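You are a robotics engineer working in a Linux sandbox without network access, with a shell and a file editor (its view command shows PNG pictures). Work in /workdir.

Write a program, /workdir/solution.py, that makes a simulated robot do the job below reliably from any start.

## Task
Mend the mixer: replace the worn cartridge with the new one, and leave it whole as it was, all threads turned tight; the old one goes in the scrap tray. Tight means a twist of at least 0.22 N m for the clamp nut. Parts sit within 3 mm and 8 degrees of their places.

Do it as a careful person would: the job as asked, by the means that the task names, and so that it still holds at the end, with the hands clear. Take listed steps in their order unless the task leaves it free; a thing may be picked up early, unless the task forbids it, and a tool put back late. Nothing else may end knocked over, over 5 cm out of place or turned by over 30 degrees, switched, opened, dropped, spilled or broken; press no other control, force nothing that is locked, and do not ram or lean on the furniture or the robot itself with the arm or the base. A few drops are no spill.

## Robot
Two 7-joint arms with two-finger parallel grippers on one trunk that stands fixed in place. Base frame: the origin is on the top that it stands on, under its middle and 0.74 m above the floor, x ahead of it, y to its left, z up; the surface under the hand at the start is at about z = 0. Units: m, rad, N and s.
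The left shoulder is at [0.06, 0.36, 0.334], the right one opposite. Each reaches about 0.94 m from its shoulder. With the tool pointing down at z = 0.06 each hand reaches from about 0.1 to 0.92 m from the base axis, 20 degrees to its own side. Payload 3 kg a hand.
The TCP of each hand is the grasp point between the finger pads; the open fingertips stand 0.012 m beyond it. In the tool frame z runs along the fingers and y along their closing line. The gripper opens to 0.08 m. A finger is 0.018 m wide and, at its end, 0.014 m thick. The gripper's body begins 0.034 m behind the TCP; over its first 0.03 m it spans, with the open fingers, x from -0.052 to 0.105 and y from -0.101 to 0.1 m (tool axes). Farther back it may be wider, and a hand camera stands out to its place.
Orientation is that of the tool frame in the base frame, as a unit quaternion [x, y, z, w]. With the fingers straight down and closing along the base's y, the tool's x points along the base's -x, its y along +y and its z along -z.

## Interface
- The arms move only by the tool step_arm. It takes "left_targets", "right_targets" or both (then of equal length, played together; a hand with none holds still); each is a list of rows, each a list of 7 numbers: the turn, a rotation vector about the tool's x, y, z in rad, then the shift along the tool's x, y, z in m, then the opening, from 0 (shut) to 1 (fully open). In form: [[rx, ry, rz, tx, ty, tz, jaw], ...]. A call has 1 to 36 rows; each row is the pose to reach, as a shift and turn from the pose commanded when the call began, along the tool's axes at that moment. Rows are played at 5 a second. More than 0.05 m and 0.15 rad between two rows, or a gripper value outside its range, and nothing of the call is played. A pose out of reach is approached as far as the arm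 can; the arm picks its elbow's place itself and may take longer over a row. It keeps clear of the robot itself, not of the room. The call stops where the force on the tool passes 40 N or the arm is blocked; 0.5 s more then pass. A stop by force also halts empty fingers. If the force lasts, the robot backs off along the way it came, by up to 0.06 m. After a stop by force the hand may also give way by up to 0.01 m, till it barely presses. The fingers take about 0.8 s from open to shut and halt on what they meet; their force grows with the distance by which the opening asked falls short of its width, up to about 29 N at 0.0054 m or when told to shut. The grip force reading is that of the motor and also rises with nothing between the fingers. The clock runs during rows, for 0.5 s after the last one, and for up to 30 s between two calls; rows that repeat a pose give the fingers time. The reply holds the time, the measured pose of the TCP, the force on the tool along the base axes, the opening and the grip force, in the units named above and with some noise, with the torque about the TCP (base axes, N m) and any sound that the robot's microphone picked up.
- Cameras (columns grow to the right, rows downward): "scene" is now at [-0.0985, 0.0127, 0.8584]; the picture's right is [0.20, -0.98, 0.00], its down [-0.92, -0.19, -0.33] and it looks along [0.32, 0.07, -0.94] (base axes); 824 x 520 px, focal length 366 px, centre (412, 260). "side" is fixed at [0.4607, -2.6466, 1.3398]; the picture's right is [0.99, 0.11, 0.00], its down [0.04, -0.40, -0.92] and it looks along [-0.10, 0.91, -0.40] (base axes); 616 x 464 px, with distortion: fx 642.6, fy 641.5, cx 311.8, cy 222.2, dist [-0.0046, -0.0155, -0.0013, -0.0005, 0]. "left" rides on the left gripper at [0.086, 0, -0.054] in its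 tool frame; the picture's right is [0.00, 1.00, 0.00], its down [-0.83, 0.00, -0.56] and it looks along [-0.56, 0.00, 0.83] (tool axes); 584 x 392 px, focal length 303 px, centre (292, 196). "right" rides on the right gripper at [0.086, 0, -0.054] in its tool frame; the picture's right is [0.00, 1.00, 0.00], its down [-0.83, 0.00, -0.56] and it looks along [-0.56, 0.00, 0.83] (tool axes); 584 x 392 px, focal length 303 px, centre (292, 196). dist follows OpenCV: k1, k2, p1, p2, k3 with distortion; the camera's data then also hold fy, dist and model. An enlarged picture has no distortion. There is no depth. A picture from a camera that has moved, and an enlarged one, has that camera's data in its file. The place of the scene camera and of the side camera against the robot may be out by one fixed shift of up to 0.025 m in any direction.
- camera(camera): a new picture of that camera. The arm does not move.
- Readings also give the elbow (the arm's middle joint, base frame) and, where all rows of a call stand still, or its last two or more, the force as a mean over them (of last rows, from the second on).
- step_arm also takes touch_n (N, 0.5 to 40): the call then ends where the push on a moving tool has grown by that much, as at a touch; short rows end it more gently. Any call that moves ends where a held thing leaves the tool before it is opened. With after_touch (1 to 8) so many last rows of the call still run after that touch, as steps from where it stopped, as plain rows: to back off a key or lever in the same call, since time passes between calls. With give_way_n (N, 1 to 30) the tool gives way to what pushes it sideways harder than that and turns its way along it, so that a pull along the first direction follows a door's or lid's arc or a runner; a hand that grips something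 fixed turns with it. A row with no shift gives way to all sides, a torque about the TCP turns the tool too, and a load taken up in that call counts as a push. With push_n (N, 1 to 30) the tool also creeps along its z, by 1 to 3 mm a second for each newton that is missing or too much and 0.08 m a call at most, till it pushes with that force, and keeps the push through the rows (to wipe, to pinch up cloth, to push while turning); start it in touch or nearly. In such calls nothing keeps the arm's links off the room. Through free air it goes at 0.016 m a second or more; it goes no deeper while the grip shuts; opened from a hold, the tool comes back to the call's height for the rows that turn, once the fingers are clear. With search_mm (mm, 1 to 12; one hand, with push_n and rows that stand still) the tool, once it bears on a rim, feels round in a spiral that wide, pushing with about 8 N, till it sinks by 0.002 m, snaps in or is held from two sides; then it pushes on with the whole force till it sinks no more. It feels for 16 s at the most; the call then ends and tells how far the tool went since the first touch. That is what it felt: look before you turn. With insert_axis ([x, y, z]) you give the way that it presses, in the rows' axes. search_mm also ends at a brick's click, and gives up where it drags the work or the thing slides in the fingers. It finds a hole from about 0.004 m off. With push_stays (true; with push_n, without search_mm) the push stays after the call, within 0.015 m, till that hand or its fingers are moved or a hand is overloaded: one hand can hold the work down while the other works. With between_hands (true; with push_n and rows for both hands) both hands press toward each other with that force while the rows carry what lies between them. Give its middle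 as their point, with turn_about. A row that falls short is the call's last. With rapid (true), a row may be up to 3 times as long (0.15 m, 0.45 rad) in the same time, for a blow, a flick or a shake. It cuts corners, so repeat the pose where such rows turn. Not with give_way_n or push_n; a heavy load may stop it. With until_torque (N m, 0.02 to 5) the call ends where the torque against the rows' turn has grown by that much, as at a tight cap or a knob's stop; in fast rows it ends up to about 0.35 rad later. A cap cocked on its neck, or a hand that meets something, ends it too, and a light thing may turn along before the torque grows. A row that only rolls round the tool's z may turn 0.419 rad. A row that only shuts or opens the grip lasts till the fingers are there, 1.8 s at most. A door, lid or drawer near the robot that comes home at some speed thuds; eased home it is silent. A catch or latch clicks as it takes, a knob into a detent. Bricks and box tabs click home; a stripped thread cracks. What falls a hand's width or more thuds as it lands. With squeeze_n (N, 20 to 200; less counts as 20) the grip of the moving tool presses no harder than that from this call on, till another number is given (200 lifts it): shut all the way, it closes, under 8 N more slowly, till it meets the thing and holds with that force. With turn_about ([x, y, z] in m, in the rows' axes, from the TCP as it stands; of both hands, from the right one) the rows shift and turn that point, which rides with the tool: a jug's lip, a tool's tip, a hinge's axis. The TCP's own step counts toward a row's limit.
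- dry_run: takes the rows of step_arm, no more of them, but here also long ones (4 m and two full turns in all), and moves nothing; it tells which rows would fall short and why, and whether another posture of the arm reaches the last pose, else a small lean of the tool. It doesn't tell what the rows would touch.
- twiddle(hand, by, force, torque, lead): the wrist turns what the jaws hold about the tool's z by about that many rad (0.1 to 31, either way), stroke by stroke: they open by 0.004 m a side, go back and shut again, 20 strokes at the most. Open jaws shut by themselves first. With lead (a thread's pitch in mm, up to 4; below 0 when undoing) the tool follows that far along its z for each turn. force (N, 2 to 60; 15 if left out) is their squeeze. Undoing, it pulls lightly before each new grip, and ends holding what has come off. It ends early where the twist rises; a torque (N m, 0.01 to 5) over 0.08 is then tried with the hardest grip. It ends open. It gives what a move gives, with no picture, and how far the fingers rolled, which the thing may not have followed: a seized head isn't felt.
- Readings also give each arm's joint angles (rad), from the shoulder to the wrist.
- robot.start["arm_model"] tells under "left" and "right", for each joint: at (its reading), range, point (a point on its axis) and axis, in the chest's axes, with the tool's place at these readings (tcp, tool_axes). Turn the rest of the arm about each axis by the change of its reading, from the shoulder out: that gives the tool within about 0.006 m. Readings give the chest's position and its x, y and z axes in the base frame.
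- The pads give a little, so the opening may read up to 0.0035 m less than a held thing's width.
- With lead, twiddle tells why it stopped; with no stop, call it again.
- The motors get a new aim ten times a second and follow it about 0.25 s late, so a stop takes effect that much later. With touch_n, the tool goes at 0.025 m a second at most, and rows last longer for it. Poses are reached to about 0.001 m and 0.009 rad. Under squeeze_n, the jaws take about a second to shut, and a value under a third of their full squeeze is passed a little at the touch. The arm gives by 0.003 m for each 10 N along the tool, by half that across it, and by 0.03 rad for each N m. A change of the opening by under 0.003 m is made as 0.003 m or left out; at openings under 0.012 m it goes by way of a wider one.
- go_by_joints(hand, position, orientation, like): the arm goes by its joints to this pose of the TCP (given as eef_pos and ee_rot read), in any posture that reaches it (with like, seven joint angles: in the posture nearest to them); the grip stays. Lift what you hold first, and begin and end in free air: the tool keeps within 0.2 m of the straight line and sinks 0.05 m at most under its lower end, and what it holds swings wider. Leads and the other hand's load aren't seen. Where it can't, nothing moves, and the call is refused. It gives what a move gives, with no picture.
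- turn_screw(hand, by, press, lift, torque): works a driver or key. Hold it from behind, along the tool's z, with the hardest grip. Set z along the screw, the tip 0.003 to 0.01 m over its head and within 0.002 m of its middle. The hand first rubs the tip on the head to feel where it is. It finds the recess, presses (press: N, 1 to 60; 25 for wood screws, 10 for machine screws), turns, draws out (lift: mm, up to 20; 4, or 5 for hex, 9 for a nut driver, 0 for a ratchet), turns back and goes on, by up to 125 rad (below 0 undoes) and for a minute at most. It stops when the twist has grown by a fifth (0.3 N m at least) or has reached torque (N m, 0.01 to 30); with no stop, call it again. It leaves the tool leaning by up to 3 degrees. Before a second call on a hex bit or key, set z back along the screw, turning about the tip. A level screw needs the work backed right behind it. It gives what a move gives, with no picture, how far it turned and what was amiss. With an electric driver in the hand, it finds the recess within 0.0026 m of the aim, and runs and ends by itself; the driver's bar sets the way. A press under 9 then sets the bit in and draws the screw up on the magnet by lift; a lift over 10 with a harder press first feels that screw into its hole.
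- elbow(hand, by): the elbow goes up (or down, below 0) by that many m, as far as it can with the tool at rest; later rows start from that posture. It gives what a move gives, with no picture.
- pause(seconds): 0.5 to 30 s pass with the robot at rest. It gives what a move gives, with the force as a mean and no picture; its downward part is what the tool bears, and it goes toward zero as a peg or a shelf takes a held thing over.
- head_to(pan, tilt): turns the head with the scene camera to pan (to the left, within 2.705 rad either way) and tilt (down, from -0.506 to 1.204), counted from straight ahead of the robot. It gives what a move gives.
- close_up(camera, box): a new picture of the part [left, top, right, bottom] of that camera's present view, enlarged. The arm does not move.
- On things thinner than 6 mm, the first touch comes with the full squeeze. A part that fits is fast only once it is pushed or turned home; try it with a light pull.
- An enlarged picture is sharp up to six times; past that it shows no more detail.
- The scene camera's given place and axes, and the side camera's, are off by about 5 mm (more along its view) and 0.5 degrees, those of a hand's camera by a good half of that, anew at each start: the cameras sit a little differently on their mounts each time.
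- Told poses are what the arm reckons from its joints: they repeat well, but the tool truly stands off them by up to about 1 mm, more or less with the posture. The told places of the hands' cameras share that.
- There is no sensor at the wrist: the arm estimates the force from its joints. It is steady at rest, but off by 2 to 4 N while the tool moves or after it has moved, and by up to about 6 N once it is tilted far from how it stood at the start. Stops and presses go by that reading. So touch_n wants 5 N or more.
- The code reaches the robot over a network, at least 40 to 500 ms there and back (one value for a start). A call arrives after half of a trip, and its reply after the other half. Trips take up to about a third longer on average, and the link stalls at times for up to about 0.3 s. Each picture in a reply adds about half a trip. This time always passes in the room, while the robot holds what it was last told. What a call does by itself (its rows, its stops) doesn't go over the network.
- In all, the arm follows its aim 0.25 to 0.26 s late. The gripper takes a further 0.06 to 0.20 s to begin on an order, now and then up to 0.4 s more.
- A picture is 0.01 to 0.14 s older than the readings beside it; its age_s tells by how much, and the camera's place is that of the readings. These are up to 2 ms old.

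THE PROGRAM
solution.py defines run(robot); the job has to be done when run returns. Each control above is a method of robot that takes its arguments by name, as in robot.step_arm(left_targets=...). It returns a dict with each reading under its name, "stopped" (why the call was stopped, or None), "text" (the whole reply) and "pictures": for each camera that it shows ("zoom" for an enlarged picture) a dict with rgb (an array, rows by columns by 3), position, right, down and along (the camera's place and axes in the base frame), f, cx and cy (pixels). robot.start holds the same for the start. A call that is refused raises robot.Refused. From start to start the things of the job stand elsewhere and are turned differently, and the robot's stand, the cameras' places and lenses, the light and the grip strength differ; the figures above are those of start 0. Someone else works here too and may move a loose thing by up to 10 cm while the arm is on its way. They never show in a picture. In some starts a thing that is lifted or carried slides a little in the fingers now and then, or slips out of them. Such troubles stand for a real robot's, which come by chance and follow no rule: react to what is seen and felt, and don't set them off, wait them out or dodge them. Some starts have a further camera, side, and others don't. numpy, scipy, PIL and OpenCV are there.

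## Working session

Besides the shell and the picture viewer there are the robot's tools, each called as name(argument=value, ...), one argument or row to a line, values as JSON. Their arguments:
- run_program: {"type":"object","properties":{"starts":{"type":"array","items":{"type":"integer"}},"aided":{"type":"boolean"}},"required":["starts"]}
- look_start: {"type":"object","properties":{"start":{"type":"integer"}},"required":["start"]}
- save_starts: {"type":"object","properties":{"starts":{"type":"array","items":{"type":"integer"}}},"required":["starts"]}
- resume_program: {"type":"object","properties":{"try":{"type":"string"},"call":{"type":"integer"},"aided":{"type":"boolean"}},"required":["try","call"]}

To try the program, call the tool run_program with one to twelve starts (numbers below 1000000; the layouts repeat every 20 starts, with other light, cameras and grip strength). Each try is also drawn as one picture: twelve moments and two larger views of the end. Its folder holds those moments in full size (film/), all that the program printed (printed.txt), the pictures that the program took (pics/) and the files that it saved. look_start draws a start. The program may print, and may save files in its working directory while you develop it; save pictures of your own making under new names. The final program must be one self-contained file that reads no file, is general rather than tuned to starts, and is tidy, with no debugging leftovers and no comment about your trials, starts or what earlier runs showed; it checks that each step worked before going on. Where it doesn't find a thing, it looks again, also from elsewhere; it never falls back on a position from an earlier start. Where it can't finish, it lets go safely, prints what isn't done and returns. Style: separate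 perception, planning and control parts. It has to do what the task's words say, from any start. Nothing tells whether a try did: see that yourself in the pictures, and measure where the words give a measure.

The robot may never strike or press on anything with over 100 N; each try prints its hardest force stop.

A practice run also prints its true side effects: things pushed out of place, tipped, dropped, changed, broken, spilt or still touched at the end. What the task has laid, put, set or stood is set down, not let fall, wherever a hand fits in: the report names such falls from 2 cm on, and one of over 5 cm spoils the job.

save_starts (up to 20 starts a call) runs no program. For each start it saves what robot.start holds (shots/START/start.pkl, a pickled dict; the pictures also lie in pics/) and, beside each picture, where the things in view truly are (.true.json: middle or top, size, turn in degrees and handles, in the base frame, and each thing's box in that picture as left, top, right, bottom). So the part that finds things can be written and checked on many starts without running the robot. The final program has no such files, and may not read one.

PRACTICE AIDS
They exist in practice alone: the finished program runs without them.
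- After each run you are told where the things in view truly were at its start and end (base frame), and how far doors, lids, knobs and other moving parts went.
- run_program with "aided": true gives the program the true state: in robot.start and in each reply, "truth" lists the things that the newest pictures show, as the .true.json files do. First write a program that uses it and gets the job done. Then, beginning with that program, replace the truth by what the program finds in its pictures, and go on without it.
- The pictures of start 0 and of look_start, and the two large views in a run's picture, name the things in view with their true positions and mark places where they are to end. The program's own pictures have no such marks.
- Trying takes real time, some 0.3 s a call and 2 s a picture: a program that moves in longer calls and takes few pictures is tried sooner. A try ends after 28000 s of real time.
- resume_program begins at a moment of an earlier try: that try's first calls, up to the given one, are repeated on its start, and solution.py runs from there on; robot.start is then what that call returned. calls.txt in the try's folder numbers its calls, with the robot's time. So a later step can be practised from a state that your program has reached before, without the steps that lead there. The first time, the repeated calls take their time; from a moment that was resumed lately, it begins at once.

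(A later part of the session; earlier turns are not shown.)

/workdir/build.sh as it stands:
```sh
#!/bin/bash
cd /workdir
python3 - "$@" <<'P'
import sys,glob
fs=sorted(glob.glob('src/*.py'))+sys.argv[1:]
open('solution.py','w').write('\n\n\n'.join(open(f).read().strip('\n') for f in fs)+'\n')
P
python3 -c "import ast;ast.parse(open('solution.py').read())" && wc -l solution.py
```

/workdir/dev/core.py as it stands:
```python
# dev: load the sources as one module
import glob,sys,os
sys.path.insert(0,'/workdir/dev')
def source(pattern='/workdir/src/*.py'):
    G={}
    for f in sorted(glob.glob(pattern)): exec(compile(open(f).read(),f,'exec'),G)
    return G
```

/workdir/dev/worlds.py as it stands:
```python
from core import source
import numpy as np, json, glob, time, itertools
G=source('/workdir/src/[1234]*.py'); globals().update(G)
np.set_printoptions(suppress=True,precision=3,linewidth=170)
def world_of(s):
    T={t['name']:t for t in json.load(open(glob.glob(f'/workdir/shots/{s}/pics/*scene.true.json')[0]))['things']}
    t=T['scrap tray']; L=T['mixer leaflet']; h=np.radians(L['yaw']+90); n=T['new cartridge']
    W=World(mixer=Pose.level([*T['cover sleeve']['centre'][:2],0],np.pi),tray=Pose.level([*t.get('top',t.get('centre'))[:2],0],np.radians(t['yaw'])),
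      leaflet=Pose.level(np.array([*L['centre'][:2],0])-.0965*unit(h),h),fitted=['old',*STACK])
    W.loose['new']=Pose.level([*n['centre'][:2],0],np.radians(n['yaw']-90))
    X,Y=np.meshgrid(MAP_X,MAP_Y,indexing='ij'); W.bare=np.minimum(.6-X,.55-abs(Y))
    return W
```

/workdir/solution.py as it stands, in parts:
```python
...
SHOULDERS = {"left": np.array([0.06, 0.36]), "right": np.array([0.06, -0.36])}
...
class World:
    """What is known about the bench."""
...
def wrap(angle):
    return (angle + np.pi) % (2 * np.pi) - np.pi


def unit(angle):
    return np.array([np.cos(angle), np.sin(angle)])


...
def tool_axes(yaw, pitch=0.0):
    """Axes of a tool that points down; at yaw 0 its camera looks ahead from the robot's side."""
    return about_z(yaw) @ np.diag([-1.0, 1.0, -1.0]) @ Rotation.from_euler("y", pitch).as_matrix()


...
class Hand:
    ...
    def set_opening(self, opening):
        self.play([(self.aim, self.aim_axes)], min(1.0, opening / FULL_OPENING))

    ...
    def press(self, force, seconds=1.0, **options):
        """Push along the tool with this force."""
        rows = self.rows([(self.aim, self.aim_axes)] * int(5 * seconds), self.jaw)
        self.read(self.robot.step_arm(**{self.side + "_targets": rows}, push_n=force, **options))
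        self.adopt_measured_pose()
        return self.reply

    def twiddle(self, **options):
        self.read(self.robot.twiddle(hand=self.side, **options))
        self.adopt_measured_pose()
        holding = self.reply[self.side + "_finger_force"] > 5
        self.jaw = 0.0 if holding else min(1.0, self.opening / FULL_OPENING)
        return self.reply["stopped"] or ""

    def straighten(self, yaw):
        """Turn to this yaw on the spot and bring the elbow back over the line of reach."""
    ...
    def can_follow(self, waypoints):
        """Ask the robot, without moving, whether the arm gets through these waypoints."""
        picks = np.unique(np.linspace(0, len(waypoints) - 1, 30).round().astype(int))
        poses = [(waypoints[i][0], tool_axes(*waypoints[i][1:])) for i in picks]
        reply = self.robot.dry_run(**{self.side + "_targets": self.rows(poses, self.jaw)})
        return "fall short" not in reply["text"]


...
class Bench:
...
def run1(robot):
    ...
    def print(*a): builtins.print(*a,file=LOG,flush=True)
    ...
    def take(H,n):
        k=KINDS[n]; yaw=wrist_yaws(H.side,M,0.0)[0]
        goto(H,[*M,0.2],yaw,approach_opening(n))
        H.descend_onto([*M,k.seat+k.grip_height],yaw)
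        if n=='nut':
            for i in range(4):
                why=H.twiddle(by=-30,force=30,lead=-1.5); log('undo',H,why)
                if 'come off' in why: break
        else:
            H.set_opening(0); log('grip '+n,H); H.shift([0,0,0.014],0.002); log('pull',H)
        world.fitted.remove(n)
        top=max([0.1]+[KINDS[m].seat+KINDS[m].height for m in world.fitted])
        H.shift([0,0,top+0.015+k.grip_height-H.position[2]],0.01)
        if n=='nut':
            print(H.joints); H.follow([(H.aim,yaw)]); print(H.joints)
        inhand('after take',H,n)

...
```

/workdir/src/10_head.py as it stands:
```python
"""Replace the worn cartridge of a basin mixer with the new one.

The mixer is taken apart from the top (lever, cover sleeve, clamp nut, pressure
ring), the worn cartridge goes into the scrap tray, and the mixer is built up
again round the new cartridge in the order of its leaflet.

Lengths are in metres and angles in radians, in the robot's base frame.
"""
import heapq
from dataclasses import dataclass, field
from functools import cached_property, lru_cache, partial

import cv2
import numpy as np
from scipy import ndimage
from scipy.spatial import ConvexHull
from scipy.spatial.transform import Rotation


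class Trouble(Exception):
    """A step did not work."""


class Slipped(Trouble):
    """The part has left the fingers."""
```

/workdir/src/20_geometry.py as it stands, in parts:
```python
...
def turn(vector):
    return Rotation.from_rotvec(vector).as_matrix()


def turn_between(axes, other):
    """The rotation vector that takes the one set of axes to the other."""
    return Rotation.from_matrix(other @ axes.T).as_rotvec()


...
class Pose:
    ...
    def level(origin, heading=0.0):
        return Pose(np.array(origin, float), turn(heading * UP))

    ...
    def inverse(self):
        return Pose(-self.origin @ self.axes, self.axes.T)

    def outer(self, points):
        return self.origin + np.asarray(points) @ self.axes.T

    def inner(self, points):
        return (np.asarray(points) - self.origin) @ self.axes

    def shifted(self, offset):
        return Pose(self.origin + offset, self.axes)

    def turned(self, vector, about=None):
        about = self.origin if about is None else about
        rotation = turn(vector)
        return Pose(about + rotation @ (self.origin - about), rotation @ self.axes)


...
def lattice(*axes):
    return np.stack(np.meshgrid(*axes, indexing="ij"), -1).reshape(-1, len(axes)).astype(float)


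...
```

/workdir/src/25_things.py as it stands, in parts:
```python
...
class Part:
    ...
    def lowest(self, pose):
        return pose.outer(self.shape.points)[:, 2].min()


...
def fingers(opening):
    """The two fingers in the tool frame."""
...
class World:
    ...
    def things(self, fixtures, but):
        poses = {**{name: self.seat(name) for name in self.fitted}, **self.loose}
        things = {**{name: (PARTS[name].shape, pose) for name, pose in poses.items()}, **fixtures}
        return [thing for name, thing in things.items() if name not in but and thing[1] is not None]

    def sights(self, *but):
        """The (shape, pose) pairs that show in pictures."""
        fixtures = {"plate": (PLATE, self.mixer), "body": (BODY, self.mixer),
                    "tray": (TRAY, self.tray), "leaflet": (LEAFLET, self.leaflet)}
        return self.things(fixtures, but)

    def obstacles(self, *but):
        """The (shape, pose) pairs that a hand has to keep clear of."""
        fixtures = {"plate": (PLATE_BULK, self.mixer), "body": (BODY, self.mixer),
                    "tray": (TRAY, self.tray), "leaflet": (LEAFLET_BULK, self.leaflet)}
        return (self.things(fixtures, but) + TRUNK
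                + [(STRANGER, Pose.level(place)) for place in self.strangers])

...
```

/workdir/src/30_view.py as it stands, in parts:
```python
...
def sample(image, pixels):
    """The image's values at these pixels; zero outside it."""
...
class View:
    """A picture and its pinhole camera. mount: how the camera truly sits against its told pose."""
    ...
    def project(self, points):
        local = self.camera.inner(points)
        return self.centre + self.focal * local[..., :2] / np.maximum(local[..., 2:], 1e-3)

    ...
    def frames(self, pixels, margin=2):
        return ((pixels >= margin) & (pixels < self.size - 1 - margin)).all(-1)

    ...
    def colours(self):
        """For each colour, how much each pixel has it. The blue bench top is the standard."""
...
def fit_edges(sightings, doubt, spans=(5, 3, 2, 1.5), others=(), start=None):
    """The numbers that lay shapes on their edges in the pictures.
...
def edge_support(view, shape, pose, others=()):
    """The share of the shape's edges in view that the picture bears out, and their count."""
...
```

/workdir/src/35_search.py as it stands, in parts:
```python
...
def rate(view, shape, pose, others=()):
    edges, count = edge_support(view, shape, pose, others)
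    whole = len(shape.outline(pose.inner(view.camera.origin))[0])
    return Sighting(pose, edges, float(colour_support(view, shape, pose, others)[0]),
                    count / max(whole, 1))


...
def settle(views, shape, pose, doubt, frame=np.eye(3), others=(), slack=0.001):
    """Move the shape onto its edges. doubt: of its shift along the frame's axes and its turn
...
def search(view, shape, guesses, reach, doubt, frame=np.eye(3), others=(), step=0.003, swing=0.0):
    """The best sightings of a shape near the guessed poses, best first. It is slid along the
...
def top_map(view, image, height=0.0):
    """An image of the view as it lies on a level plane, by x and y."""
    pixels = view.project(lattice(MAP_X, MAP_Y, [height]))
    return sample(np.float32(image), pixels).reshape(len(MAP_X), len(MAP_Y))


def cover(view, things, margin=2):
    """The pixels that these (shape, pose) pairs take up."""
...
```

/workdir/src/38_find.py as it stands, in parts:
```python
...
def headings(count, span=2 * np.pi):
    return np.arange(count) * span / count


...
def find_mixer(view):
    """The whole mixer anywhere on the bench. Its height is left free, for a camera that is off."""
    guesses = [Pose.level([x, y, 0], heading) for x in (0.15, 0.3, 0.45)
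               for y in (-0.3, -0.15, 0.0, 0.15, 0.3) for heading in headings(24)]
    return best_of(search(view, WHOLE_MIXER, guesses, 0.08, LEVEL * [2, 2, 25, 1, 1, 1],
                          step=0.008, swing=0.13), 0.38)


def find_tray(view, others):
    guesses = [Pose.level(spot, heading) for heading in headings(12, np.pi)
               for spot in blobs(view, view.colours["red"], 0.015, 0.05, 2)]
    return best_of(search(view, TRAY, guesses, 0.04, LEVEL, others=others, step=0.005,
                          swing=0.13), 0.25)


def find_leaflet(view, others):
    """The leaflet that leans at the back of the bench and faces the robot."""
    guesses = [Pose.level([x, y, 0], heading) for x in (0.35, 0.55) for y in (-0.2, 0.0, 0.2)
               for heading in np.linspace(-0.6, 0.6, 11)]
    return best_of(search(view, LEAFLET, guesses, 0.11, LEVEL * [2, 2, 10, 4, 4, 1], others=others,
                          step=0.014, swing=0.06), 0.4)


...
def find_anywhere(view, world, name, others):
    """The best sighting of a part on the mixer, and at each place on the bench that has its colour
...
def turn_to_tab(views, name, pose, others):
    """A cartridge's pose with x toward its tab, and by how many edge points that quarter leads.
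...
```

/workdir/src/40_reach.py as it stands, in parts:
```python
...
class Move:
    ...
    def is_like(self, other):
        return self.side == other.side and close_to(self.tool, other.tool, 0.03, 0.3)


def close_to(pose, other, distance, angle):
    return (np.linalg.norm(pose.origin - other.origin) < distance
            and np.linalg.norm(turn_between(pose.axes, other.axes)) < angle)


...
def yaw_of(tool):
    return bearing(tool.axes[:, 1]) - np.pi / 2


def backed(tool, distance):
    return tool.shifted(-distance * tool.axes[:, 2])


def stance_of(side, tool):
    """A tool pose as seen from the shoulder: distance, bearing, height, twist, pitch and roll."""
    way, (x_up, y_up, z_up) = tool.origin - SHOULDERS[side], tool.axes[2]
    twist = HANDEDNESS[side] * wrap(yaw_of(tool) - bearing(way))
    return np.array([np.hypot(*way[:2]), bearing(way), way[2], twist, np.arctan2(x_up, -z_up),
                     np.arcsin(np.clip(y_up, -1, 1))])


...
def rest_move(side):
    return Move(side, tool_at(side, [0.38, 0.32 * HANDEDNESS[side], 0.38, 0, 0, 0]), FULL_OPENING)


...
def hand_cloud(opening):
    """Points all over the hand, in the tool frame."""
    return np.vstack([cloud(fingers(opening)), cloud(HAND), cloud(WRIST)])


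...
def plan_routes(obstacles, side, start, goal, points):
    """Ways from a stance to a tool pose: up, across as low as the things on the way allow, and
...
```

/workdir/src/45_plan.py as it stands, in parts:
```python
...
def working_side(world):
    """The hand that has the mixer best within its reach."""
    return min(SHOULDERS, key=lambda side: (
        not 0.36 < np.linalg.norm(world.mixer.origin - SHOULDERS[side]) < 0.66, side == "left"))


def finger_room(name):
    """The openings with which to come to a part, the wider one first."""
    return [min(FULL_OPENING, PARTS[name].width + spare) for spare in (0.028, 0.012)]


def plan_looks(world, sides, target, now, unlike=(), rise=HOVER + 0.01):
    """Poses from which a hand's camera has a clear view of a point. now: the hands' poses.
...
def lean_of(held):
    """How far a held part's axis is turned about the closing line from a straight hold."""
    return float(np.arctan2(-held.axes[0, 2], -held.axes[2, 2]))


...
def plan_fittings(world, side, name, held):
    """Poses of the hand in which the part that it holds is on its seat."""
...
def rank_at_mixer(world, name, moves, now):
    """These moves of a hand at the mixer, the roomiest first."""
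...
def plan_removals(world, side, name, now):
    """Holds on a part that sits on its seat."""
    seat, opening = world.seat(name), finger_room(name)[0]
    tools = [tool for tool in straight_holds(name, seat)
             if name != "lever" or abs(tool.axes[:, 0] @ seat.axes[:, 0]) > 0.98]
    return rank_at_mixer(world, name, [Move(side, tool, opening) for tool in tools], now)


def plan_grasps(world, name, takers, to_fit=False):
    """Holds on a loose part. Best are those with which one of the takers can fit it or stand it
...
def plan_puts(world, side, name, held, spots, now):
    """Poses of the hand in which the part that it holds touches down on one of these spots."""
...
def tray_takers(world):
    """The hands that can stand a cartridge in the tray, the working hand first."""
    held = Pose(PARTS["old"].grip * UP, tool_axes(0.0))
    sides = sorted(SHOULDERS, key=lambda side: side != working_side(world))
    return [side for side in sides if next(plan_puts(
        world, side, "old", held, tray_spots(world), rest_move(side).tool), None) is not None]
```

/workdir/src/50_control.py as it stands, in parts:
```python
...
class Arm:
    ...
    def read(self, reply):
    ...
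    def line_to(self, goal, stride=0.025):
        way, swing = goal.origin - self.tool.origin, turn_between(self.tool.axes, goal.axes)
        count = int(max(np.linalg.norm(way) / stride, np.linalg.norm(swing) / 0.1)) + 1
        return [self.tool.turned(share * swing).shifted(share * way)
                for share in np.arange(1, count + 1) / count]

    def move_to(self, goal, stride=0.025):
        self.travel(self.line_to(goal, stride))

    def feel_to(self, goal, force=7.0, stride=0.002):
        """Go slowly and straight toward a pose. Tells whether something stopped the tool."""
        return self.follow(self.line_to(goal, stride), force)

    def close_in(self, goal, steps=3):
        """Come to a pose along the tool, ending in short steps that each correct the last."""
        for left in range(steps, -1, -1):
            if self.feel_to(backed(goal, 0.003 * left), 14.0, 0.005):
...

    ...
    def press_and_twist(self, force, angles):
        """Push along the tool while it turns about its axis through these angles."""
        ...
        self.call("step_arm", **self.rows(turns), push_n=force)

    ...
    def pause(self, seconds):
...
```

```bash
cd /workdir && cat > src/39_eyes.py <<'E'
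# =============================================================================
# Perception: the cameras, and what they tell about the bench
# =============================================================================

SURE, MAYBE = 0.4, 0.24   # merits of a sighting
NOWHERE = Pose.level([0, 0, 0])


class Camera:
    """One camera. carrier: gives the present pose of what it is mounted on."""

    def __init__(self, robot, name, carrier=lambda: NOWHERE):
        self.robot, self.name, self.carrier = robot, name, carrier
        self.lens = View(robot.start["pictures"][name])
        self.place = carrier().inverse() @ self.lens.told
        self.mount = None

    def view(self, point=None, size=0.0):
        """A new picture, enlarged to show about this much round a point."""
        whole = self.lens.size
        half, middle = whole / 2, whole / 2
        if point is not None:
            across, down, depth = (self.carrier() @ self.place).inner(point)
            scale = self.lens.focal / max(depth, 0.02)
            half = half * np.clip(scale * size / whole[1], 1 / 6, 1)
            middle = np.clip(self.lens.centre + scale * np.array([across, down]), half, whole - half)
        box = [int(round(edge)) for edge in (*(middle - half), *(middle + half))]
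        return View(self.robot.close_up(camera=self.name, box=box)["pictures"]["zoom"], self.mount)


def fit_mount(views, world, mixer_doubt):
    """How a hand camera sits on its mount, and where the mixer stands, from views of the mixer
    that go by the camera's told pose."""
    def mount_of(numbers):
        return Pose(numbers[:3], turn(numbers[3:6]))

    def mixer_of(numbers):
        return world.mixer.turned(numbers[8] * UP).shifted([*numbers[6:8], 0.0])

    def seeming(view, height, numbers):
        return (view.told @ mount_of(numbers).inverse() @ view.told.inverse()
                @ mixer_of(numbers).shifted(height * UP))

    doubt = [0.003] * 3 + [0.006] * 3 + list(mixer_doubt)
    screens = world.sights("plate", "leaflet")
    plate = [(view, PLATE, partial(seeming, view, 0.0)) for view in views]
    numbers = fit_edges(plate, doubt, (14, 10, 6, 4, 3), screens)
    top = PARTS[world.fitted[-1]] if world.fitted else None
    shape, height = (top.shape, top.seat) if top else (BODY, 0.0)
    summit = [(view, shape, partial(seeming, view, height)) for view in views]
    numbers = fit_edges(plate + summit, doubt, (5, 3, 2, 1.5),
                        [thing for thing in screens if thing[0] is not shape], numbers)
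    return mount_of(numbers), mixer_of(numbers)


def bench_maps(view, world):
    """Where the bench top is, and how far each place on it is from anything but bare bench."""
    blue = ndimage.binary_opening(top_map(view, view.colours["bench"]) > 0.5, iterations=2)
    patches, _ = ndimage.label(blue)
    sizes = np.bincount(patches.ravel())
    large = np.isin(patches, 1 + np.flatnonzero(sizes[1:] > 0.1 * sizes[1:].max()))
    hull = cv2.convexHull(cv2.findNonZero(large.astype(np.uint8)))
    bench = cv2.fillConvexPoly(np.zeros(blue.shape, np.uint8), hull, 1).astype(bool)
    behind_known = top_map(view, cover(view, world.sights("leaflet"), 4)) > 0.1
    return bench, MAP_CELL * ndimage.distance_transform_edt(bench & (blue | behind_known))


def is_bare(view, place, radius, screens):
    """Whether the bench is bare round a place, as far as it shows past these things."""
    points = place + lattice(*[np.arange(-radius, radius, 0.003)] * 2, [0.0])
    pixels = view.project(points[np.linalg.norm(points - place, axis=1) < radius])
    pixels = pixels[view.frames(pixels) & (sample(np.float32(cover(view, screens, 8)), pixels) < 0.1)]
    return len(pixels) < 20 or np.mean(sample(view.colours["bench"], pixels) < 0.3) < 0.1


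def examine(views, world, name, spot, screens):
    """The best sighting of a part near a spot, however it lies, or None. The last view is
    searched, and all are used to measure it."""
    shape, view = PARTS[name].shape, views[-1]
    if np.linalg.norm((spot - world.mixer.origin)[:2]) < 0.03:
        searches = [partial(find_on_mixer, view, world, name, screens)]
    else:
        searches = [partial(find_at, view, world, name, spot, screens),
                    partial(find_leaning, view, world, name, spot, screens)]
    best = None
    for find in searches:
        for rough in find()[:3]:
            for doubt, bonus in ((LEVEL, 1.1), (ANYHOW, 1.0)) if len(views) > 1 else ((LEVEL, 1.1),):
                pose = settle(views, shape, rough.pose, doubt, others=screens, slack=0.002)
                rated = [rate(each, shape, pose, screens) for each in views]
                merit = bonus * np.mean([sighting.merit for sighting in rated])
                if best is None or merit > best[0]:
                    best = merit, pose
        if best[0] > 1.25 * SURE:
            break
    return best


def find_again(view, name, pose, screens, reach=0.012):
    """A part's pose if it still lies about as it did, else None."""
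    return best_of(search(view, PARTS[name].shape, [pose], reach, LEVEL * [1, 1, 2, 2, 2, 1],
                          others=screens, swing=0.13), SURE)


def find_in_hand(view, name, tool, held, screens):
    """A held part's pose in the tool frame, or None. It may have slid or swung between the pads."""
    shape, frame = PARTS[name].shape, tool.axes[:, [2, 0, 1]]
    doubt = [0.004, 0.002, 0.0004, 0.08, 0.006, 0.04]
    for swings in ((0.0,), np.linspace(-0.6, 0.6, 13)):
        guesses = [(tool @ held).turned(swing * tool.axes[:, 1], tool.origin) for swing in swings]
        pose = best_of(search(view, shape, guesses, 0.014, doubt, frame, screens, 0.002), SURE)
        if pose is not None:
            return tool.inverse() @ pose
    return None


def measure_on_mixer(view, name, expected, screens):
    """A sighting of a part on the mixer's axis, at whatever height it has got to."""
    guesses = [expected.shifted(rise * UP) for rise in np.arange(-0.004, 0.03, 0.002)]
    return search(view, PARTS[name].shape, guesses, 0.0, [0.0005, 0.0005, 0.003, 0.02, 0.02, 0.1],
                  others=screens, step=0.0008)[0]
E
cat > src/60_hands.py <<'E'
# =============================================================================
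# Skills: looking, taking, carrying and setting down
# =============================================================================

class Worker:
    """The robot at the bench: its arms, its cameras and what it knows."""

    def __init__(self, robot):
        self.world = World(fitted=["old", *STACK])
        self.arms = {side: Arm(robot, side) for side in SHOULDERS}
        self.cameras = {side: Camera(robot, side, lambda arm=arm: arm.tool)
                        for side, arm in self.arms.items()}
        self.cameras["scene"] = Camera(robot, "scene")
        self.arm = self.arms["right"]   # the one at work; the other rests
        self.load = self.held = None    # the part in its hand, and its pose in the tool frame
        self.leads = {}                 # where to begin looking for parts whose pose is not sure

    # --- getting about -------------------------------------------------------

    def go(self, moves, back=HOVER):
        """Bring a hand to the first of these moves that it can get to, stopping short by back."""
        failed = []
        for move in moves:
            if any(move.is_like(other) for other in failed):
                continue
            self.take_turn(move.side)
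            if self.travel(move, back):
                return move
            failed.append(move)
            if len(failed) > 12:
                break
        raise Trouble("no hand gets there")

    def travel(self, move, back=0.0):
        arm, hover = self.arms[move.side], backed(move.tool, back)
        points = hand_cloud(move.opening)
        if self.load:
            points = np.vstack([points, self.held.outer(PARTS[self.load].shape.points[::3])])
        routes = ([arm.line_to(hover)] if close_to(arm.tool, hover, 0.02, 0.2) else
                  plan_routes(self.world.obstacles(), move.side, arm.stance, hover, points))
        for route in routes:
            if arm.can_follow(route + [backed(move.tool, back / 2), move.tool]):
                arm.travel(route, None if self.load else move.opening)
                return True
        return False

    def rest(self, side):
        arm, move = self.arms[side], rest_move(side)
        if not close_to(arm.tool, move.tool, 0.02, 0.2) and not self.travel(move):
            self.unwind(arm)
            if not self.travel(move):
                raise Trouble(f"the {side} hand does not get clear")

    def unwind(self, arm):
        """Lift an empty hand well over everything and straighten its arm."""
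        arm.move_to(arm.tool.shifted(max(0.0, 0.33 - arm.tool.origin[2]) * UP))
        arm.straighten()

    def take_turn(self, side):
        """Let this arm work, with the other out of its way."""
        if self.arm.side != side:
            self.rest(self.arm.side)
            self.arm = self.arms[side]

    def look_from(self, sides, target, unlike=(), rise=HOVER + 0.01):
        now = {side: arm.tool for side, arm in self.arms.items()}
        return self.go(plan_looks(self.world, sides, target, now, unlike, rise), back=0.0)

    # --- looking -------------------------------------------------------------

    def view(self, point=None, size=0.0):
        return self.cameras[self.arm.side].view(point, size)

    def view_of(self, name, pose, margin=0.03):
        shape = PARTS[name].shape
        return self.view(pose.outer(shape.middle), np.max(shape.high - shape.low) + 2 * margin)

    def screens(self, *but):
        """What may stand between the working hand's camera and a thing."""
        hand = [(fingers(round(self.arm.opening + 0.0005 * bool(self.load), 3)), self.arm.tool)]
        if self.load and self.load not in but:
            hand.append((PARTS[self.load].shape, self.arm.tool @ self.held))
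        return self.world.sights("leaflet", *but) + hand

    def sides(self):
        return sorted(self.arms, key=lambda side: side != self.arm.side)

    def calibrate(self, side):
        """Find how a hand's camera sits, from views of the mixer. The working hand's views also
        tell exactly where the mixer stands."""
        world, camera, tools, views = self.world, self.cameras[side], [], []
        leading = side == working_side(world)
        camera.mount = None
        for _ in range(3 if leading else 2):
            target = world.mixer.shifted(0.05 * UP).origin
            tools.append(self.look_from([side], target, tools, rise=0.16).tool)
            views.append(self.view(target, 0.22))
            if leading and len(views) == 1:
                mixer = best_of(search(views[0], WHOLE_MIXER, [world.mixer], 0.04,
                                       LEVEL * [1, 1, 8, 1, 1, 1], step=0.004, swing=0.1), MAYBE)
                if mixer is None:
                    raise Trouble("the hand camera does not show the mixer")
                world.mixer = Pose.level(mixer.origin * [1, 1, 0], mixer.heading)
        mount, world.mixer = fit_mount(views, world, (0.004, 0.004, 0.03) if leading else (1e-5,) * 3)
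        for view in views:
            view.camera = view.told @ mount
        if max(edge_support(view, PLATE, world.mixer, world.sights("plate"))[0] for view in views) < SURE:
            raise Trouble(f"the {side} hand's views of the mixer do not agree")
        camera.mount = mount

    def ready_camera(self, side):
        """Calibrate this hand's camera before its first use. Tells whether the hand had to move."""
        needed = self.cameras[side].mount is None
        if needed:
            self.calibrate(side)
        return needed

    def survey(self):
        """Look over the bench from the head with both arms at rest; find the tray again."""
        for side in self.arms:
            self.rest(side)
        world, scene = self.world, self.cameras["scene"]
        view = scene.view()
        world.leaflet = find_leaflet(view, world.sights("leaflet")) or world.leaflet
        world.tray = find_tray(view, world.sights("tray", "leaflet")) or world.tray
        world.bench, world.bare = bench_maps(view, world)
        return view

    def wide_views(self, lead):
        """Views of the bench for as long as they are wanted: over the lead, from the head, and
        from all round the mixer."""
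        middle = self.world.mixer.origin
        if lead is not None:
            self.look_with_any(lead * [1, 1, 0], rise=0.24)
            yield self.view()
        whole = self.survey()
        yield self.cameras["scene"].view(middle, 0.5)
        yield whole
        for angle in headings(6):
            with suppress(Trouble):
                self.look_with_any(middle + 0.16 * unit(angle), rise=0.24)
                yield self.view()

    def look_with_any(self, target, unlike=(), rise=HOVER + 0.01):
        """Bring a hand with a calibrated camera over a point."""
        while self.ready_camera(self.look_from(self.sides(), target, unlike, rise).side):
            pass

    def inspect(self, name, spot):
        """Look at a spot closely, from as many sides as it takes. Gives the part's pose or None."""
        world, tools, views = self.world, [], []
        aloft = np.linalg.norm((spot - world.mixer.origin)[:2]) < 0.03
        target = spot * [1, 1, 0] + (world.summit if aloft else PARTS[name].shape.middle[2]) * UP
        for count in range(1, 5):
            self.look_with_any(target, tools, HOVER + (0.03 if aloft else 0.015))
            tools.append(self.arm.tool)
            views.append(self.view(target, 0.17 if name == "lever" else 0.13))
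            merit, pose = examine(views, world, name, target, self.screens(name))
            if merit < (MAYBE if count < 3 else SURE):
                return None
            target, lead = pose.outer(PARTS[name].shape.middle), np.inf
            if name == "new" and pose.tilt < 0.6:
                pose, lead = turn_to_tab(views, name, pose, world.sights("leaflet", name))
            plain = pose.tilt < 0.03 and not aloft and name != "new"
            if merit >= SURE and (plain or count > 1) and (lead > 6 or count == 4):
                return pose
        return None

    def locate(self, name):
        """Make sure of where a loose part is, searching for it if need be."""
        world = self.world
        if name in world.loose and name not in self.leads:
            return
        lead, known = self.leads.get(name), world.loose.pop(name, None)
        if lead is not None:
            world.strangers.append(lead * [1, 1, 0])
        world.strangers.append(world.mixer.origin + (world.summit - 0.02) * UP)
        pose = None if known is None else self.inspect(name, lead)
        if pose is None:
            pose = self.hunt(name, lead)
        world.strangers.clear()
        world.loose[name] = pose
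        self.leads.pop(name, None)

    def hunt(self, name, lead):
        tried = []
        for view in self.wide_views(lead):
            for sighting in find_anywhere(view, self.world, name, self.screens(name))[:3]:
                spot = sighting.pose.outer(PARTS[name].shape.middle)
                if sighting.merit >= MAYBE and all(np.linalg.norm(spot - old) > 0.015 for old in tried):
                    tried.append(spot)
                    with suppress(Trouble):
                        pose = self.inspect(name, spot)
                        if pose is not None:
                            return pose
        raise Trouble(f"the {PARTS[name].title} is nowhere to be seen")

    def doubt(self, name, place):
        self.leads[name] = np.array(place, float)

    def check_hold(self):
        """See how the part sits in the hand now."""
        name, arm = self.load, self.arm
        if arm.opening < PARTS[name].width - 0.01:
            raise Slipped(f"the {PARTS[name].title} is not in the hand")
        held = find_in_hand(self.view_of(name, arm.tool @ self.held, 0.018), name, arm.tool,
                            self.held, self.screens(name))
        self.held = self.held if held is None else held

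    # --- taking and setting down ---------------------------------------------

    def grip(self, name, pose):
        self.arm.set_opening(0.0)
        if abs(self.arm.opening - PARTS[name].width) > 0.005:
            raise Trouble(f"the fingers did not close on the {PARTS[name].title}")
        self.note_held(name, pose)

    def note_held(self, name, pose):
        held = self.arm.tool.inverse() @ pose
        self.load = name
        self.held = held.shifted([0.0, -held.outer(PARTS[name].waists[0] * UP)[1], 0.0])
        self.world.loose.pop(name, None)

    def lift_clear(self, way):
        """Draw the held part this way until it is free of the mixer or off the bench."""
        part, arm = PARTS[self.load], self.arm
        pose = arm.tool @ self.held
        aloft = np.linalg.norm((pose.origin - self.world.mixer.origin)[:2]) < 0.03
        if aloft:
            arm.move_to(arm.tool.shifted(0.014 * way), 0.002)
        rise = self.world.summit + 0.015 - part.lowest(arm.tool @ self.held) if aloft else HOVER
        arm.move_to(arm.tool.shifted(max(rise, 0.001) * way), 0.012)
        self.check_hold()

    def pick_up(self, name, takers, to_fit=False):
        world = self.world
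        for _ in range(5):
            self.locate(name)
            pose = world.loose[name]
            move = self.go(plan_grasps(world, name, takers, to_fit))
            if self.ready_camera(move.side):
                continue
            seen = find_again(self.view_of(name, pose), name, pose, self.screens(name))
            self.doubt(name, pose.outer(PARTS[name].shape.middle))
            if seen is not None and close_to(seen, pose, 0.012, 0.25):
                self.arm.close_in(seen @ pose.inverse() @ move.tool)
                self.grip(name, seen)
                aloft = seen.origin[2] > 0.06
                return self.lift_clear(UP if aloft else -move.tool.axes[:, 2])
        raise Trouble(f"the {PARTS[name].title} does not stay where it was seen")

    def put_down(self, spots, is_ready):
        """Set the held part on one of the spots that spots() gives. is_ready(view, place) looks at
        the place from above, and notes what it sees."""
        name, arm = self.load, self.arm
        for _ in range(5):
            move = self.go(plan_puts(self.world, arm.side, name, self.held, spots(), arm.tool))
            place = (move.tool @ self.held).outer(PARTS[name].shape.middle[2] * UP)
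            if is_ready(self.view(), place * [1, 1, 0]):
                break
        else:
            raise Trouble(f"there is no free place for the {PARTS[name].title}")
        self.check_hold()
        floor = self.world.floor(place)
        tool = move.tool.shifted((floor - PARTS[name].lowest(move.tool @ self.held)) * UP)
        if arm.feel_to(backed(tool, 0.02), 12.0, 0.005):
            self.world.strangers.append(place * [1, 1, 0])
            raise Trouble(f"something is in the way of the {PARTS[name].title}")
        arm.feel_to(tool.shifted(-0.004 * UP))
        self.let_go()

    def let_go(self):
        """Open the fingers, a crack at first so that the part settles between them, and back off."""
        name, arm = self.load, self.arm
        pose = arm.tool @ self.held
        self.load = None
        self.world.loose[name] = pose
        self.doubt(name, pose.outer(PARTS[name].shape.middle))
        if pose.tilt > 0.1:
            arm.set_opening(PARTS[name].width + 0.005, wait=4)
        arm.set_opening(finger_room(name)[0])
        arm.move_to(backed(arm.tool, HOVER), 0.015)

    def confirm(self, name):
        """See whether a part that was let go stands where it was left."""
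        pose = self.world.loose[name]
        if pose.tilt < 0.1:
            upright = Pose.level([*pose.origin[:2], self.world.floor(pose.origin)], pose.heading)
            seen = find_again(self.view_of(name, upright), name, upright, self.screens(name))
            if seen is not None:
                self.world.loose[name] = seen
                del self.leads[name]

    def put_on_bench(self, takers):
        """Set the held part down, as near upright as can be, for the first of these hands."""
        name, world = self.load, self.world

        def is_free(view, place):
            if is_bare(view, place, PARTS[name].radius + 0.012, self.screens("tray", *world.loose)):
                return True
            world.strangers.append(place)
            return False

        self.put_down(partial(bench_spots, world, name, {self.arm.side, *takers[:1]}), is_free)
        self.confirm(name)

    def put_in_tray(self):
        name, world = self.load, self.world

        def has_stayed(view, _):
            tray = find_tray(view, self.screens("tray"))
            if tray is None:
                raise Trouble("the tray is not where it was")
            stayed = np.linalg.norm(tray.origin - world.tray.origin) < 0.008
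            world.tray = tray
            return stayed

        self.put_down(partial(tray_spots, world), has_stayed)
        self.confirm(name)

    def recover(self):
        """After a trouble, get the hand free: set down what it still holds, or note where that
        may have fallen."""
        arm, name = self.arm, self.load
        arm.pause(1.5)
        if name and arm.opening > PARTS[name].width - 0.01:
            with suppress(Trouble):
                self.lift_clear(UP)
                return self.put_on_bench([working_side(self.world)])
        if self.load and arm.opening > PARTS[name].width - 0.01:
            arm.feel_to(arm.tool.shifted(-arm.tool.origin[2] * UP), stride=0.004)
            return self.let_go()
        if self.load:
            self.doubt(name, arm.tool.origin)
            self.load = None
        arm.set_opening(max(arm.opening, 0.02) + 0.016 if arm.opening > 0.01 else 0.0)
        if arm.tool.origin[2] < 0.2:
            arm.move_to(backed(arm.tool, HOVER), 0.015)
E
cat > src/70_job.py <<'E'
# =============================================================================
# The job
# =============================================================================

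NUT_PITCH = 1.5    # mm
NUT_TORQUE = 0.4   # N m, well over the 0.22 that count as tight
PUSH_FITS = ("sleeve", "lever")
TRIES = 8


class Job(Worker):
    """The steps of mending the mixer."""

    def steps(self):
        """(what is to be done, how) in order."""
        yield "find the mixer, the tray and the new cartridge", self.get_bearings
        for name in reversed(STACK):
            yield f"take off the {PARTS[name].title}", partial(self.set_aside, name)
        yield "put the worn cartridge in the scrap tray", self.scrap
        for name in ("new", *STACK):
            yield f"fit the {PARTS[name].title}", partial(self.fit, name)
        yield "see that the worn cartridge is in the tray, and clear the hands", self.finish

    def persist(self, step):
        for tries_left in reversed(range(TRIES)):
            try:
                return step()
            except Trouble as trouble:
                with suppress(Trouble):
                    self.recover()
                if not tries_left:
                    raise
                print(f"trying again: {trouble}")

    def get_bearings(self):
        world, scene = self.world, self.cameras["scene"]
        for side in self.arms:
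            self.rest(side)
        scene.mount = None
        view = scene.view()
        seen = find_mixer(view)
        if seen is None:
            raise Trouble("the mixer is not to be seen")
        world.mixer = Pose.level(seen.origin * [1, 1, 0], seen.heading)
        world.leaflet = find_leaflet(view, world.sights("leaflet"))
        self.calibrate(working_side(world))
        scene.mount = Pose((world.mixer.origin - seen.origin) @ view.told.axes, np.eye(3))
        self.survey()
        view = scene.view(world.mixer.origin, 0.6)
        new = best_of(find_anywhere(view, world, "new", world.sights("new")), MAYBE)
        if new is None:
            self.locate("new")
        else:
            world.loose["new"] = new
            self.doubt("new", new.outer(PARTS["new"].shape.middle))

    # --- taking apart --------------------------------------------------------

    def take_off(self, name):
        """Take the topmost part off the mixer."""
        world, side = self.world, working_side(self.world)
        move = self.go(plan_removals(world, side, name, self.arms[side].tool))
        self.arm.close_in(move.tool)
        if name == "nut":
            self.unscrew()
        else:
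            self.grip(name, world.seat(name))
        world.fitted.remove(name)
        self.lift_clear(UP)

    def unscrew(self):
        arm = self.arm
        for _ in range(5):
            if "come off" in arm.twiddle(by=-30, force=30, lead=-NUT_PITCH):
                return self.note_held("nut", arm.tool @ Pose(PARTS["nut"].grip * UP, tool_axes(0.0)))
        raise Trouble("the clamp nut does not come off")

    def is_set_aside(self, name):
        """Whether a part is off the mixer and out of the tray."""
        self.locate(name)
        middle = self.world.loose[name].outer(PARTS[name].shape.middle)
        return self.world.floor(middle) == 0.0 and middle[2] < 0.05

    def set_aside(self, name):
        takers = [working_side(self.world)]
        if name in self.world.fitted:
            self.take_off(name)
            self.put_on_bench(takers)
        if not self.is_set_aside(name):
            self.pick_up(name, takers)
            self.put_on_bench(takers)
            if not self.is_set_aside(name):
                raise Trouble(f"the {PARTS[name].title} is not on the bench")

    def in_tray(self, name):
        self.locate(name)
        points = self.world.tray.inner(self.world.loose[name].outer(PARTS[name].shape.points))
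        return (np.abs(points[:, :2]).max(0) < TRAY.high[:2]).all() and points[:, 2].min() < 0.012

    def scrap(self):
        """Stand the worn cartridge in the tray, by way of the bench if no hand reaches both."""
        for _ in range(5):
            self.survey()
            if self.world.tray is None:
                raise Trouble("the scrap tray is not to be seen")
            takers = tray_takers(self.world)
            if "old" in self.world.fitted:
                self.take_off("old")
            else:
                self.pick_up("old", takers)
            if self.arm.side in takers:
                self.put_in_tray()
                if self.in_tray("old"):
                    return
            else:
                self.put_on_bench(takers)
        raise Trouble("the worn cartridge does not get into the tray")

    # --- putting together ----------------------------------------------------

    def fit(self, name):
        """Take a part, standing it up or handing it over first if need be, and fit it."""
        world, side = self.world, working_side(self.world)
        if name in world.fitted:
            self.take_off(name)
            self.put_on_bench([side])
        for _ in range(6):
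            self.pick_up(name, [side], to_fit=True)
            if self.arm.side == side and plan_fittings(world, side, name, self.held):
                self.insert(name)
                return self.check_seated(name)
            self.put_on_bench([side])
        raise Trouble(f"there is no hold on the {PARTS[name].title} with which to fit it")

    def foot_height(self):
        """How far the held part is above its seat."""
        return (self.arm.tool @ self.held).origin[2] - PARTS[self.load].seat

    def insert(self, name):
        world, arm, part = self.world, self.arm, PARTS[name]
        moves = rank_at_mixer(world, name, plan_fittings(world, arm.side, name, self.held), arm.tool)
        above = (world.summit + 0.015 - part.seat) * UP
        move = self.go((replace(move, tool=move.tool.shifted(above)) for move in moves), back=0.0)
        self.check_hold()
        seated = min((move.tool for move in plan_fittings(world, arm.side, name, self.held) or [move]),
                     key=lambda tool: np.linalg.norm(turn_between(tool.axes, arm.tool.axes)))
        arm.sounds = ""
        self.slide_on(name, seated)
        if name in PUSH_FITS:
            self.press_home()
        if name == "nut":
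            self.screw_down(seated)
        else:
            self.let_go()

    def slide_on(self, name, seated):
        """Lower the part over the mixer until it bears on its seat, its catch or its thread."""
        arm, part = self.arm, PARTS[name]
        slack = {"nut": 0.0065, "sleeve": 0.006, "lever": 0.005}.get(name, 0.0025)
        for rise in (0.008, 0.005, 0.002):
            if arm.feel_to(seated.shifted((part.entry - part.seat + rise) * UP), 10.0, 0.004):
                break
        for _ in range(4):
            arm.feel_to(arm.tool.shifted(-(self.foot_height() + 0.004) * UP))
            if self.foot_height() > slack:
                self.check_hold()
            if self.foot_height() <= slack:
                return
            if name == "new" and self.foot_height() < 0.008:
                arm.press_and_twist(6.0, 0.16 * np.sin(np.linspace(0, 2 * np.pi, 21)))
            else:
                arm.press(9.0, search_mm=4)
        raise Trouble(f"the {part.title} does not go on")

    def press_home(self):
        for force in (15, 22, 30, 30):
            if "snap" not in self.arm.sounds:
                self.arm.press(force)
        if "snap" not in self.arm.sounds:
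            raise Trouble(f"the {PARTS[self.load].title} does not snap home")

    def screw_down(self, seated):
        """Take the nut squarely where it rests on its thread, and turn it tight."""
        world, arm, part = self.world, self.arm, PARTS["nut"]
        square = Pose(world.seat("nut").origin + (0.004 + part.grip) * UP, tool_axes(yaw_of(seated)))
        arm.set_opening(part.width + 0.008)
        self.load = None
        world.fitted.append("nut")
        arm.close_in(square, steps=1)
        for _ in range(4):
            if "torque asked for" in arm.twiddle(by=30, force=30, lead=NUT_PITCH, torque=NUT_TORQUE):
                break
        else:
            raise Trouble("the clamp nut does not get tight")
        arm.set_opening(finger_room("nut")[0])
        arm.move_to(backed(arm.tool, HOVER), 0.015)

    def check_seated(self, name):
        world = self.world
        seat = world.seat(name)
        sighting = measure_on_mixer(self.view_of(name, seat, 0.02), name, seat, self.screens(name))
        if sighting.merit < MAYBE or not close_to(sighting.pose, seat, 0.002, 0.1):
            raise Trouble(f"the {PARTS[name].title} is not on its seat")
        world.loose.pop(name, None)
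        self.leads.pop(name, None)
        if name not in world.fitted:
            world.fitted.append(name)

    def finish(self):
        world = self.world
        tray = world.tray
        self.survey()
        if np.linalg.norm(world.tray.origin - tray.origin) > 0.015:
            self.doubt("old", world.tray.origin)
        if not self.in_tray("old"):
            self.scrap()
        for side in self.arms:
            self.rest(side)


def run(robot):
    job = Job(robot)
    steps = list(job.steps())
    for index, (_, step) in enumerate(steps):
        try:
            job.persist(step)
        except Trouble as trouble:
            with suppress(Trouble):
                job.rest(job.arm.side)
            print(f"Stopped: {trouble}. Not done:", "; ".join(what for what, _ in steps[index:]))
            return
    print("The mixer is whole again, and the worn cartridge is in the scrap tray.")
E
sed -i 's/^import heapq$/import heapq\nfrom contextlib import suppress/; s/import dataclass, field$/import dataclass, field, replace/' src/10_head.py
cat > dev/trace.py <<'E'
# ---- dev tracing
import builtins, time as _time, traceback as _tb, functools as _ft
np.set_printoptions(suppress=True,precision=1,linewidth=200)
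_LOG=open('log.txt','w'); _S=dict(truth={},t=0,n=0,job=None,depth=0,cpu=_time.process_time())
_NAMES={'mixer lever':'lever','cover sleeve':'sleeve','clamp nut':'nut','pressure ring':'ring','worn cartridge':'old','new cartridge':'new','scrap tray':'tray'}
def log(*a): builtins.print(f"{_S['n']:4d} {_S['t']:6.1f}",'  '*_S['depth'],*a,file=_LOG,flush=True)
class _Robot:
    def __init__(s,r): s._r=r; s.start=r.start; s.Refused=r.Refused; s._take(r.start)
    def _take(s,rep):
        _S['t']=rep.get('time_s',_S['t'])
        for t in rep.get('truth') or []:
            if t['name'] in _NAMES: _S['truth'][_NAMES[t['name']]]=dict(t,at=_S['n'])
    def __getattr__(s,k):
        def f(**a):
            _S['n']+=1
            try: rep=getattr(s._r,k)(**a)
            except s.Refused as e: log('REFUSED',k,str(e)[:200]); raise
            s._take(rep); txt=rep['text']; j=_S['job']
            notes=[l[:150] for l in txt.split('\n') if l.startswith(('heard','fingers rolled')) or 'out of reach' in l or 'fall short' in l or (a.get('search_mm') and 'search' in l)]
            st=rep.get('stopped') or ''
            if (notes or st or k in('twiddle','elbow','go_by_joints') or 'push_n' in a) and j:
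                sd=j.arm.side
                log('.',k,{x:y for x,y in a.items() if x in('push_n','search_mm','touch_n')} or '','TOUCH' if 'as much as' in st else st[:110],*notes,*((np.array(rep[sd+'_eef_pos'])*1000,rep[sd+'_contact_force'],rep[sd+'_joint angles'] if k in('twiddle','elbow','go_by_joints') else '') if k!='dry_run' else ()))
            return rep
        return f
def _err(n,pose):
    t=_S['truth'].get(n)
    if pose is None: return 'None'
    s=f"at{pose.origin*1000} tilt {np.degrees(pose.tilt):.0f}"
    if t is None or 'centre' not in t: return s
    P=pose.outer(PARTS[n].shape.points); c=(P.min(0)+P.max(0))/2
    if t['tilt']<8:
        h=np.radians(t['yaw']-90); o=np.array([*t['centre'][:2],t['foot_top_z'][0]])-unit(h)*{'lever':.0298,'new':.0015,'old':.0015}.get(n,0)
        s+=f" ERR{(pose.origin-o)*1000}"+(f" dh {np.degrees(wrap(pose.heading-h)):.1f}" if n in('lever','new') else '')
    else: s+=f" ERR~{(pose.outer(PARTS[n].shape.middle)-t['centre'])*1000}"
    return s+f" (true tilt {t['tilt']}{'' if t['at']>=_S['n']-1 else ' stale'})"
def _wrap(owner,name,after=None,quiet=False):
    f=owner[name] if isinstance(owner,dict) else getattr(owner,name)
    @_ft.wraps(f)
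    def g(*a,**k):
        if not quiet: log('>',name,*[x if isinstance(x,(str,list)) else x*1000 for x in a if isinstance(x,(str,np.ndarray))]); _S['depth']+=1
        try: r=f(*a,**k)
        except Trouble as e:
            if not getattr(e,'_l',0): log('!!',name,e); e._l=1
            raise
        finally: _S['depth']-=not quiet
        if after: log('=',name,after(r,*a,**k))
        return r
    owner.__setitem__(name,g) if isinstance(owner,dict) else setattr(owner,name,g)
for _n in 'set_aside scrap fit finish pick_up put_on_bench put_in_tray recover hunt insert survey unwind'.split(): _wrap(Job,_n)
_wrap(Job,'calibrate',lambda r,j,s:f"{j.cameras[s].mount.origin*1000} {Rotation.from_matrix(j.cameras[s].mount.axes).as_rotvec()*1000} mixer {j.world.mixer.origin*1000} {np.degrees(j.world.mixer.heading):.1f} "+_err('sleeve',j.world.seat('sleeve')),True)
_wrap(Job,'inspect',lambda r,j,n,s:_err(n,r))
_wrap(Job,'go',lambda r,j,*a,**k:f"{r.side} {r.tool.origin*1000} twist,pitch,roll {np.degrees(stance_of(r.side,r.tool)[3:]).round()}",True)
_wrap(Job,'check_hold',lambda r,j:f"{j.load} {j.held.origin*1000} lean {np.degrees(lean_of(j.held)):.1f} o {j.arm.opening} "+_err(j.load,j.arm.tool@j.held),True)
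_G=globals(); _best=best_of
def best_of(s,least):
    _S['merit']=f"m{s[0].merit:.2f}({s[0].edges:.2f},{s[0].colour:.2f},{s[0].shown:.2f})" if s else 'none'; return _best(s,least)
_wrap(_G,'find_again',lambda r,v,n,*a,**k:f"{n} {_S['merit']} "+_err(n,r),True)
_wrap(_G,'find_in_hand',lambda r,*a:_S['merit']+(' NOT SEEN' if r is None else ''),True)
_wrap(_G,'find_tray',lambda r,*a:f"{_S['merit']} {None if r is None else r.origin*1000} true {_S['truth'].get('tray',{}).get('top')}",True)
_wrap(_G,'examine',lambda r,v,w,n,*a:f"{n} {len(v)} m{r[0]:.2f} "+_err(n,r[1]),True)
_wrap(_G,'turn_to_tab',lambda r,*a:f"lead {r[1]:.1f} "+_err('new',r[0]),True)
_wrap(_G,'measure_on_mixer',lambda r,v,n,*a:f"{n} m{r.merit:.2f} "+_err(n,r.pose),True)
_wrap(_G,'find_anywhere',lambda r,v,w,n,*a:f"{n} "+' | '.join(f"m{s.merit:.2f} {(s.pose.origin*1000).round()} t{np.degrees(s.pose.tilt):.0f}" for s in r[:3])+f" TRUE {_S['truth'].get(n,{}).get('centre')} {_S['truth'].get(n,{}).get('tilt')}",True)
_wrap(_G,'is_bare',lambda r,*a:str(r),True)
_init=Job.__init__
def _init2(s,r): _init(s,r); _S['job']=s
Job.__init__=_init2
_run=run
def run(robot):
    try: _run(_Robot(robot))
    except Exception: log(_tb.format_exc()); builtins.print(_tb.format_exc()[-900:])
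    builtins.print('cpu',round(_time.process_time()-_S['cpu']),'calls',_S['n'])
E
./build.sh dev/trace.py && python3 -m pyflakes solution.py 2>/dev/null | head
```

```text
2098 solution.py
```

run_program(
  starts=[3],
  aided=true,
)

```text
start 3: the program ran to its end; ended at 0 s after 0 calls; force stops 0; side effects: none; picture: runs/017_start3/film.png
truly, at the start (base frame, m): new cartridge middle [0.276, 0.172, 0.036], turned -100.0 degrees; cover sleeve middle [0.232, 0.05, 0.104], turned -90.0 degrees; mixer lever middle [0.202, 0.05, 0.139], turned -90.0 degrees; scrap tray top [0.336, -0.133, 0.004], turned -75.0 degrees; mixer leaflet middle [0.574, 0.127, 0.133], turned -84.0 degrees
truly, at the end (base frame, m): new cartridge middle [0.276, 0.172, 0.036], turned -100.0 degrees; cover sleeve middle [0.232, 0.05, 0.104], turned -90.0 degrees; mixer lever middle [0.202, 0.05, 0.139], turned -90.0 degrees; scrap tray top [0.336, -0.133, 0.004], turned -75.0 degrees; mixer leaflet middle [0.574, 0.127, 0.133], turned -84.0 degrees
 line 1829, in get_bearings
    self.rest(side)
    ~~~~~~~~~^^^^^^
  File "solution.py", line 1500, in rest
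    if not close_to(arm.tool, move.tool, 0.02, 0.2) and not self.travel(move):
                                                            ~~~~~~~~~~~^^^^^^
  File "solution.py", line 1491, in travel
    plan_routes(self.world.obstacles(), move.side, arm.stance, hover, points))
                ~~~~~~~~~~~~~~~~~~~~^^
  File "solution.py", line 392, in obstacles
    return (self.things(fixtures, but) + TRUNK
            ~~~~~~~~~~~^^^^^^^^^^^^^^^
  File "solution.py", line 378, in things
    poses = {**{name: self.seat(name) for name in self.fitted}, **self.loose}
                      ~~~~~~~~~^^^^^^
  File "solution.py", line 375, in seat
    return self.mixer.shifted(PARTS[name].seat * UP)
           ^^^^^^^^^^^^^^^^^^
AttributeError: 'NoneType' object has no attribute 'shifted'

cpu 0 calls 0
```

```bash
cd /workdir && python3 - <<'P'
p='/workdir/src/60_hands.py'; s=open(p).read()
s=s.replace('World(fitted=["old", *STACK])','World()')
open(p,'w').write(s)
p='/workdir/src/70_job.py'; s=open(p).read()
s=s.replace('''        world.leaflet = find_leaflet(view, world.sights("leaflet"))
        self.calibrate''','''        world.fitted = ["old", *STACK]
        world.leaflet = find_leaflet(view, world.sights("leaflet"))
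        self.calibrate''')
open(p,'w').write(s)
P
./build.sh dev/trace.py; wc -l src/*
```

```text
2099 solution.py
   26 src/10_head.py
  217 src/20_geometry.py
  155 src/25_things.py
  184 src/30_view.py
  111 src/35_search.py
  122 src/38_find.py
  121 src/39_eyes.py
  160 src/40_reach.py
  209 src/45_plan.py
  126 src/50_control.py
  338 src/60_hands.py
  233 src/70_job.py
 2002 total
```

run_program(
  starts=[3],
  aided=true,
)

```text
start 3: the program ran to its end; ended at 307 s after 474 calls; force stops 0; side effects: none; picture: runs/018_start3/film.png
truly, at the start (base frame, m): new cartridge middle [0.276, 0.172, 0.036], turned -100.0 degrees; cover sleeve middle [0.232, 0.05, 0.104], turned -90.0 degrees; mixer lever middle [0.202, 0.05, 0.139], turned -90.0 degrees; scrap tray top [0.336, -0.133, 0.004], turned -75.0 degrees; mixer leaflet middle [0.574, 0.127, 0.133], turned -84.0 degrees
truly, at the end (base frame, m): new cartridge middle [0.276, 0.172, 0.036], turned -100.0 degrees; clamp nut middle [0.101, 0.14, 0.011], turned 33.0 degrees; cover sleeve middle [0.362, 0.121, 0.016], turned -100.0 degrees; mixer lever middle [0.329, 0.017, 0.016], turned -85.0 degrees; scrap tray middle [0.336, -0.133, 0.014], turned -75.0 degrees
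trying again: no hand gets there
trying again: no hand gets there
trying again: no hand gets there
trying again: no hand gets there
trying again: no hand gets there
trying again: no hand gets there
trying again: no hand gets there
Stopped: no hand gets there. Not done: take off the pressure ring; put the worn cartridge in the scrap tray; fit the new cartridge; fit the pressure ring; fit the clamp nut; fit the cover sleeve; fit the lever; see that the worn cartridge is in the tray, and clear the hands
cpu 15 calls 474
```

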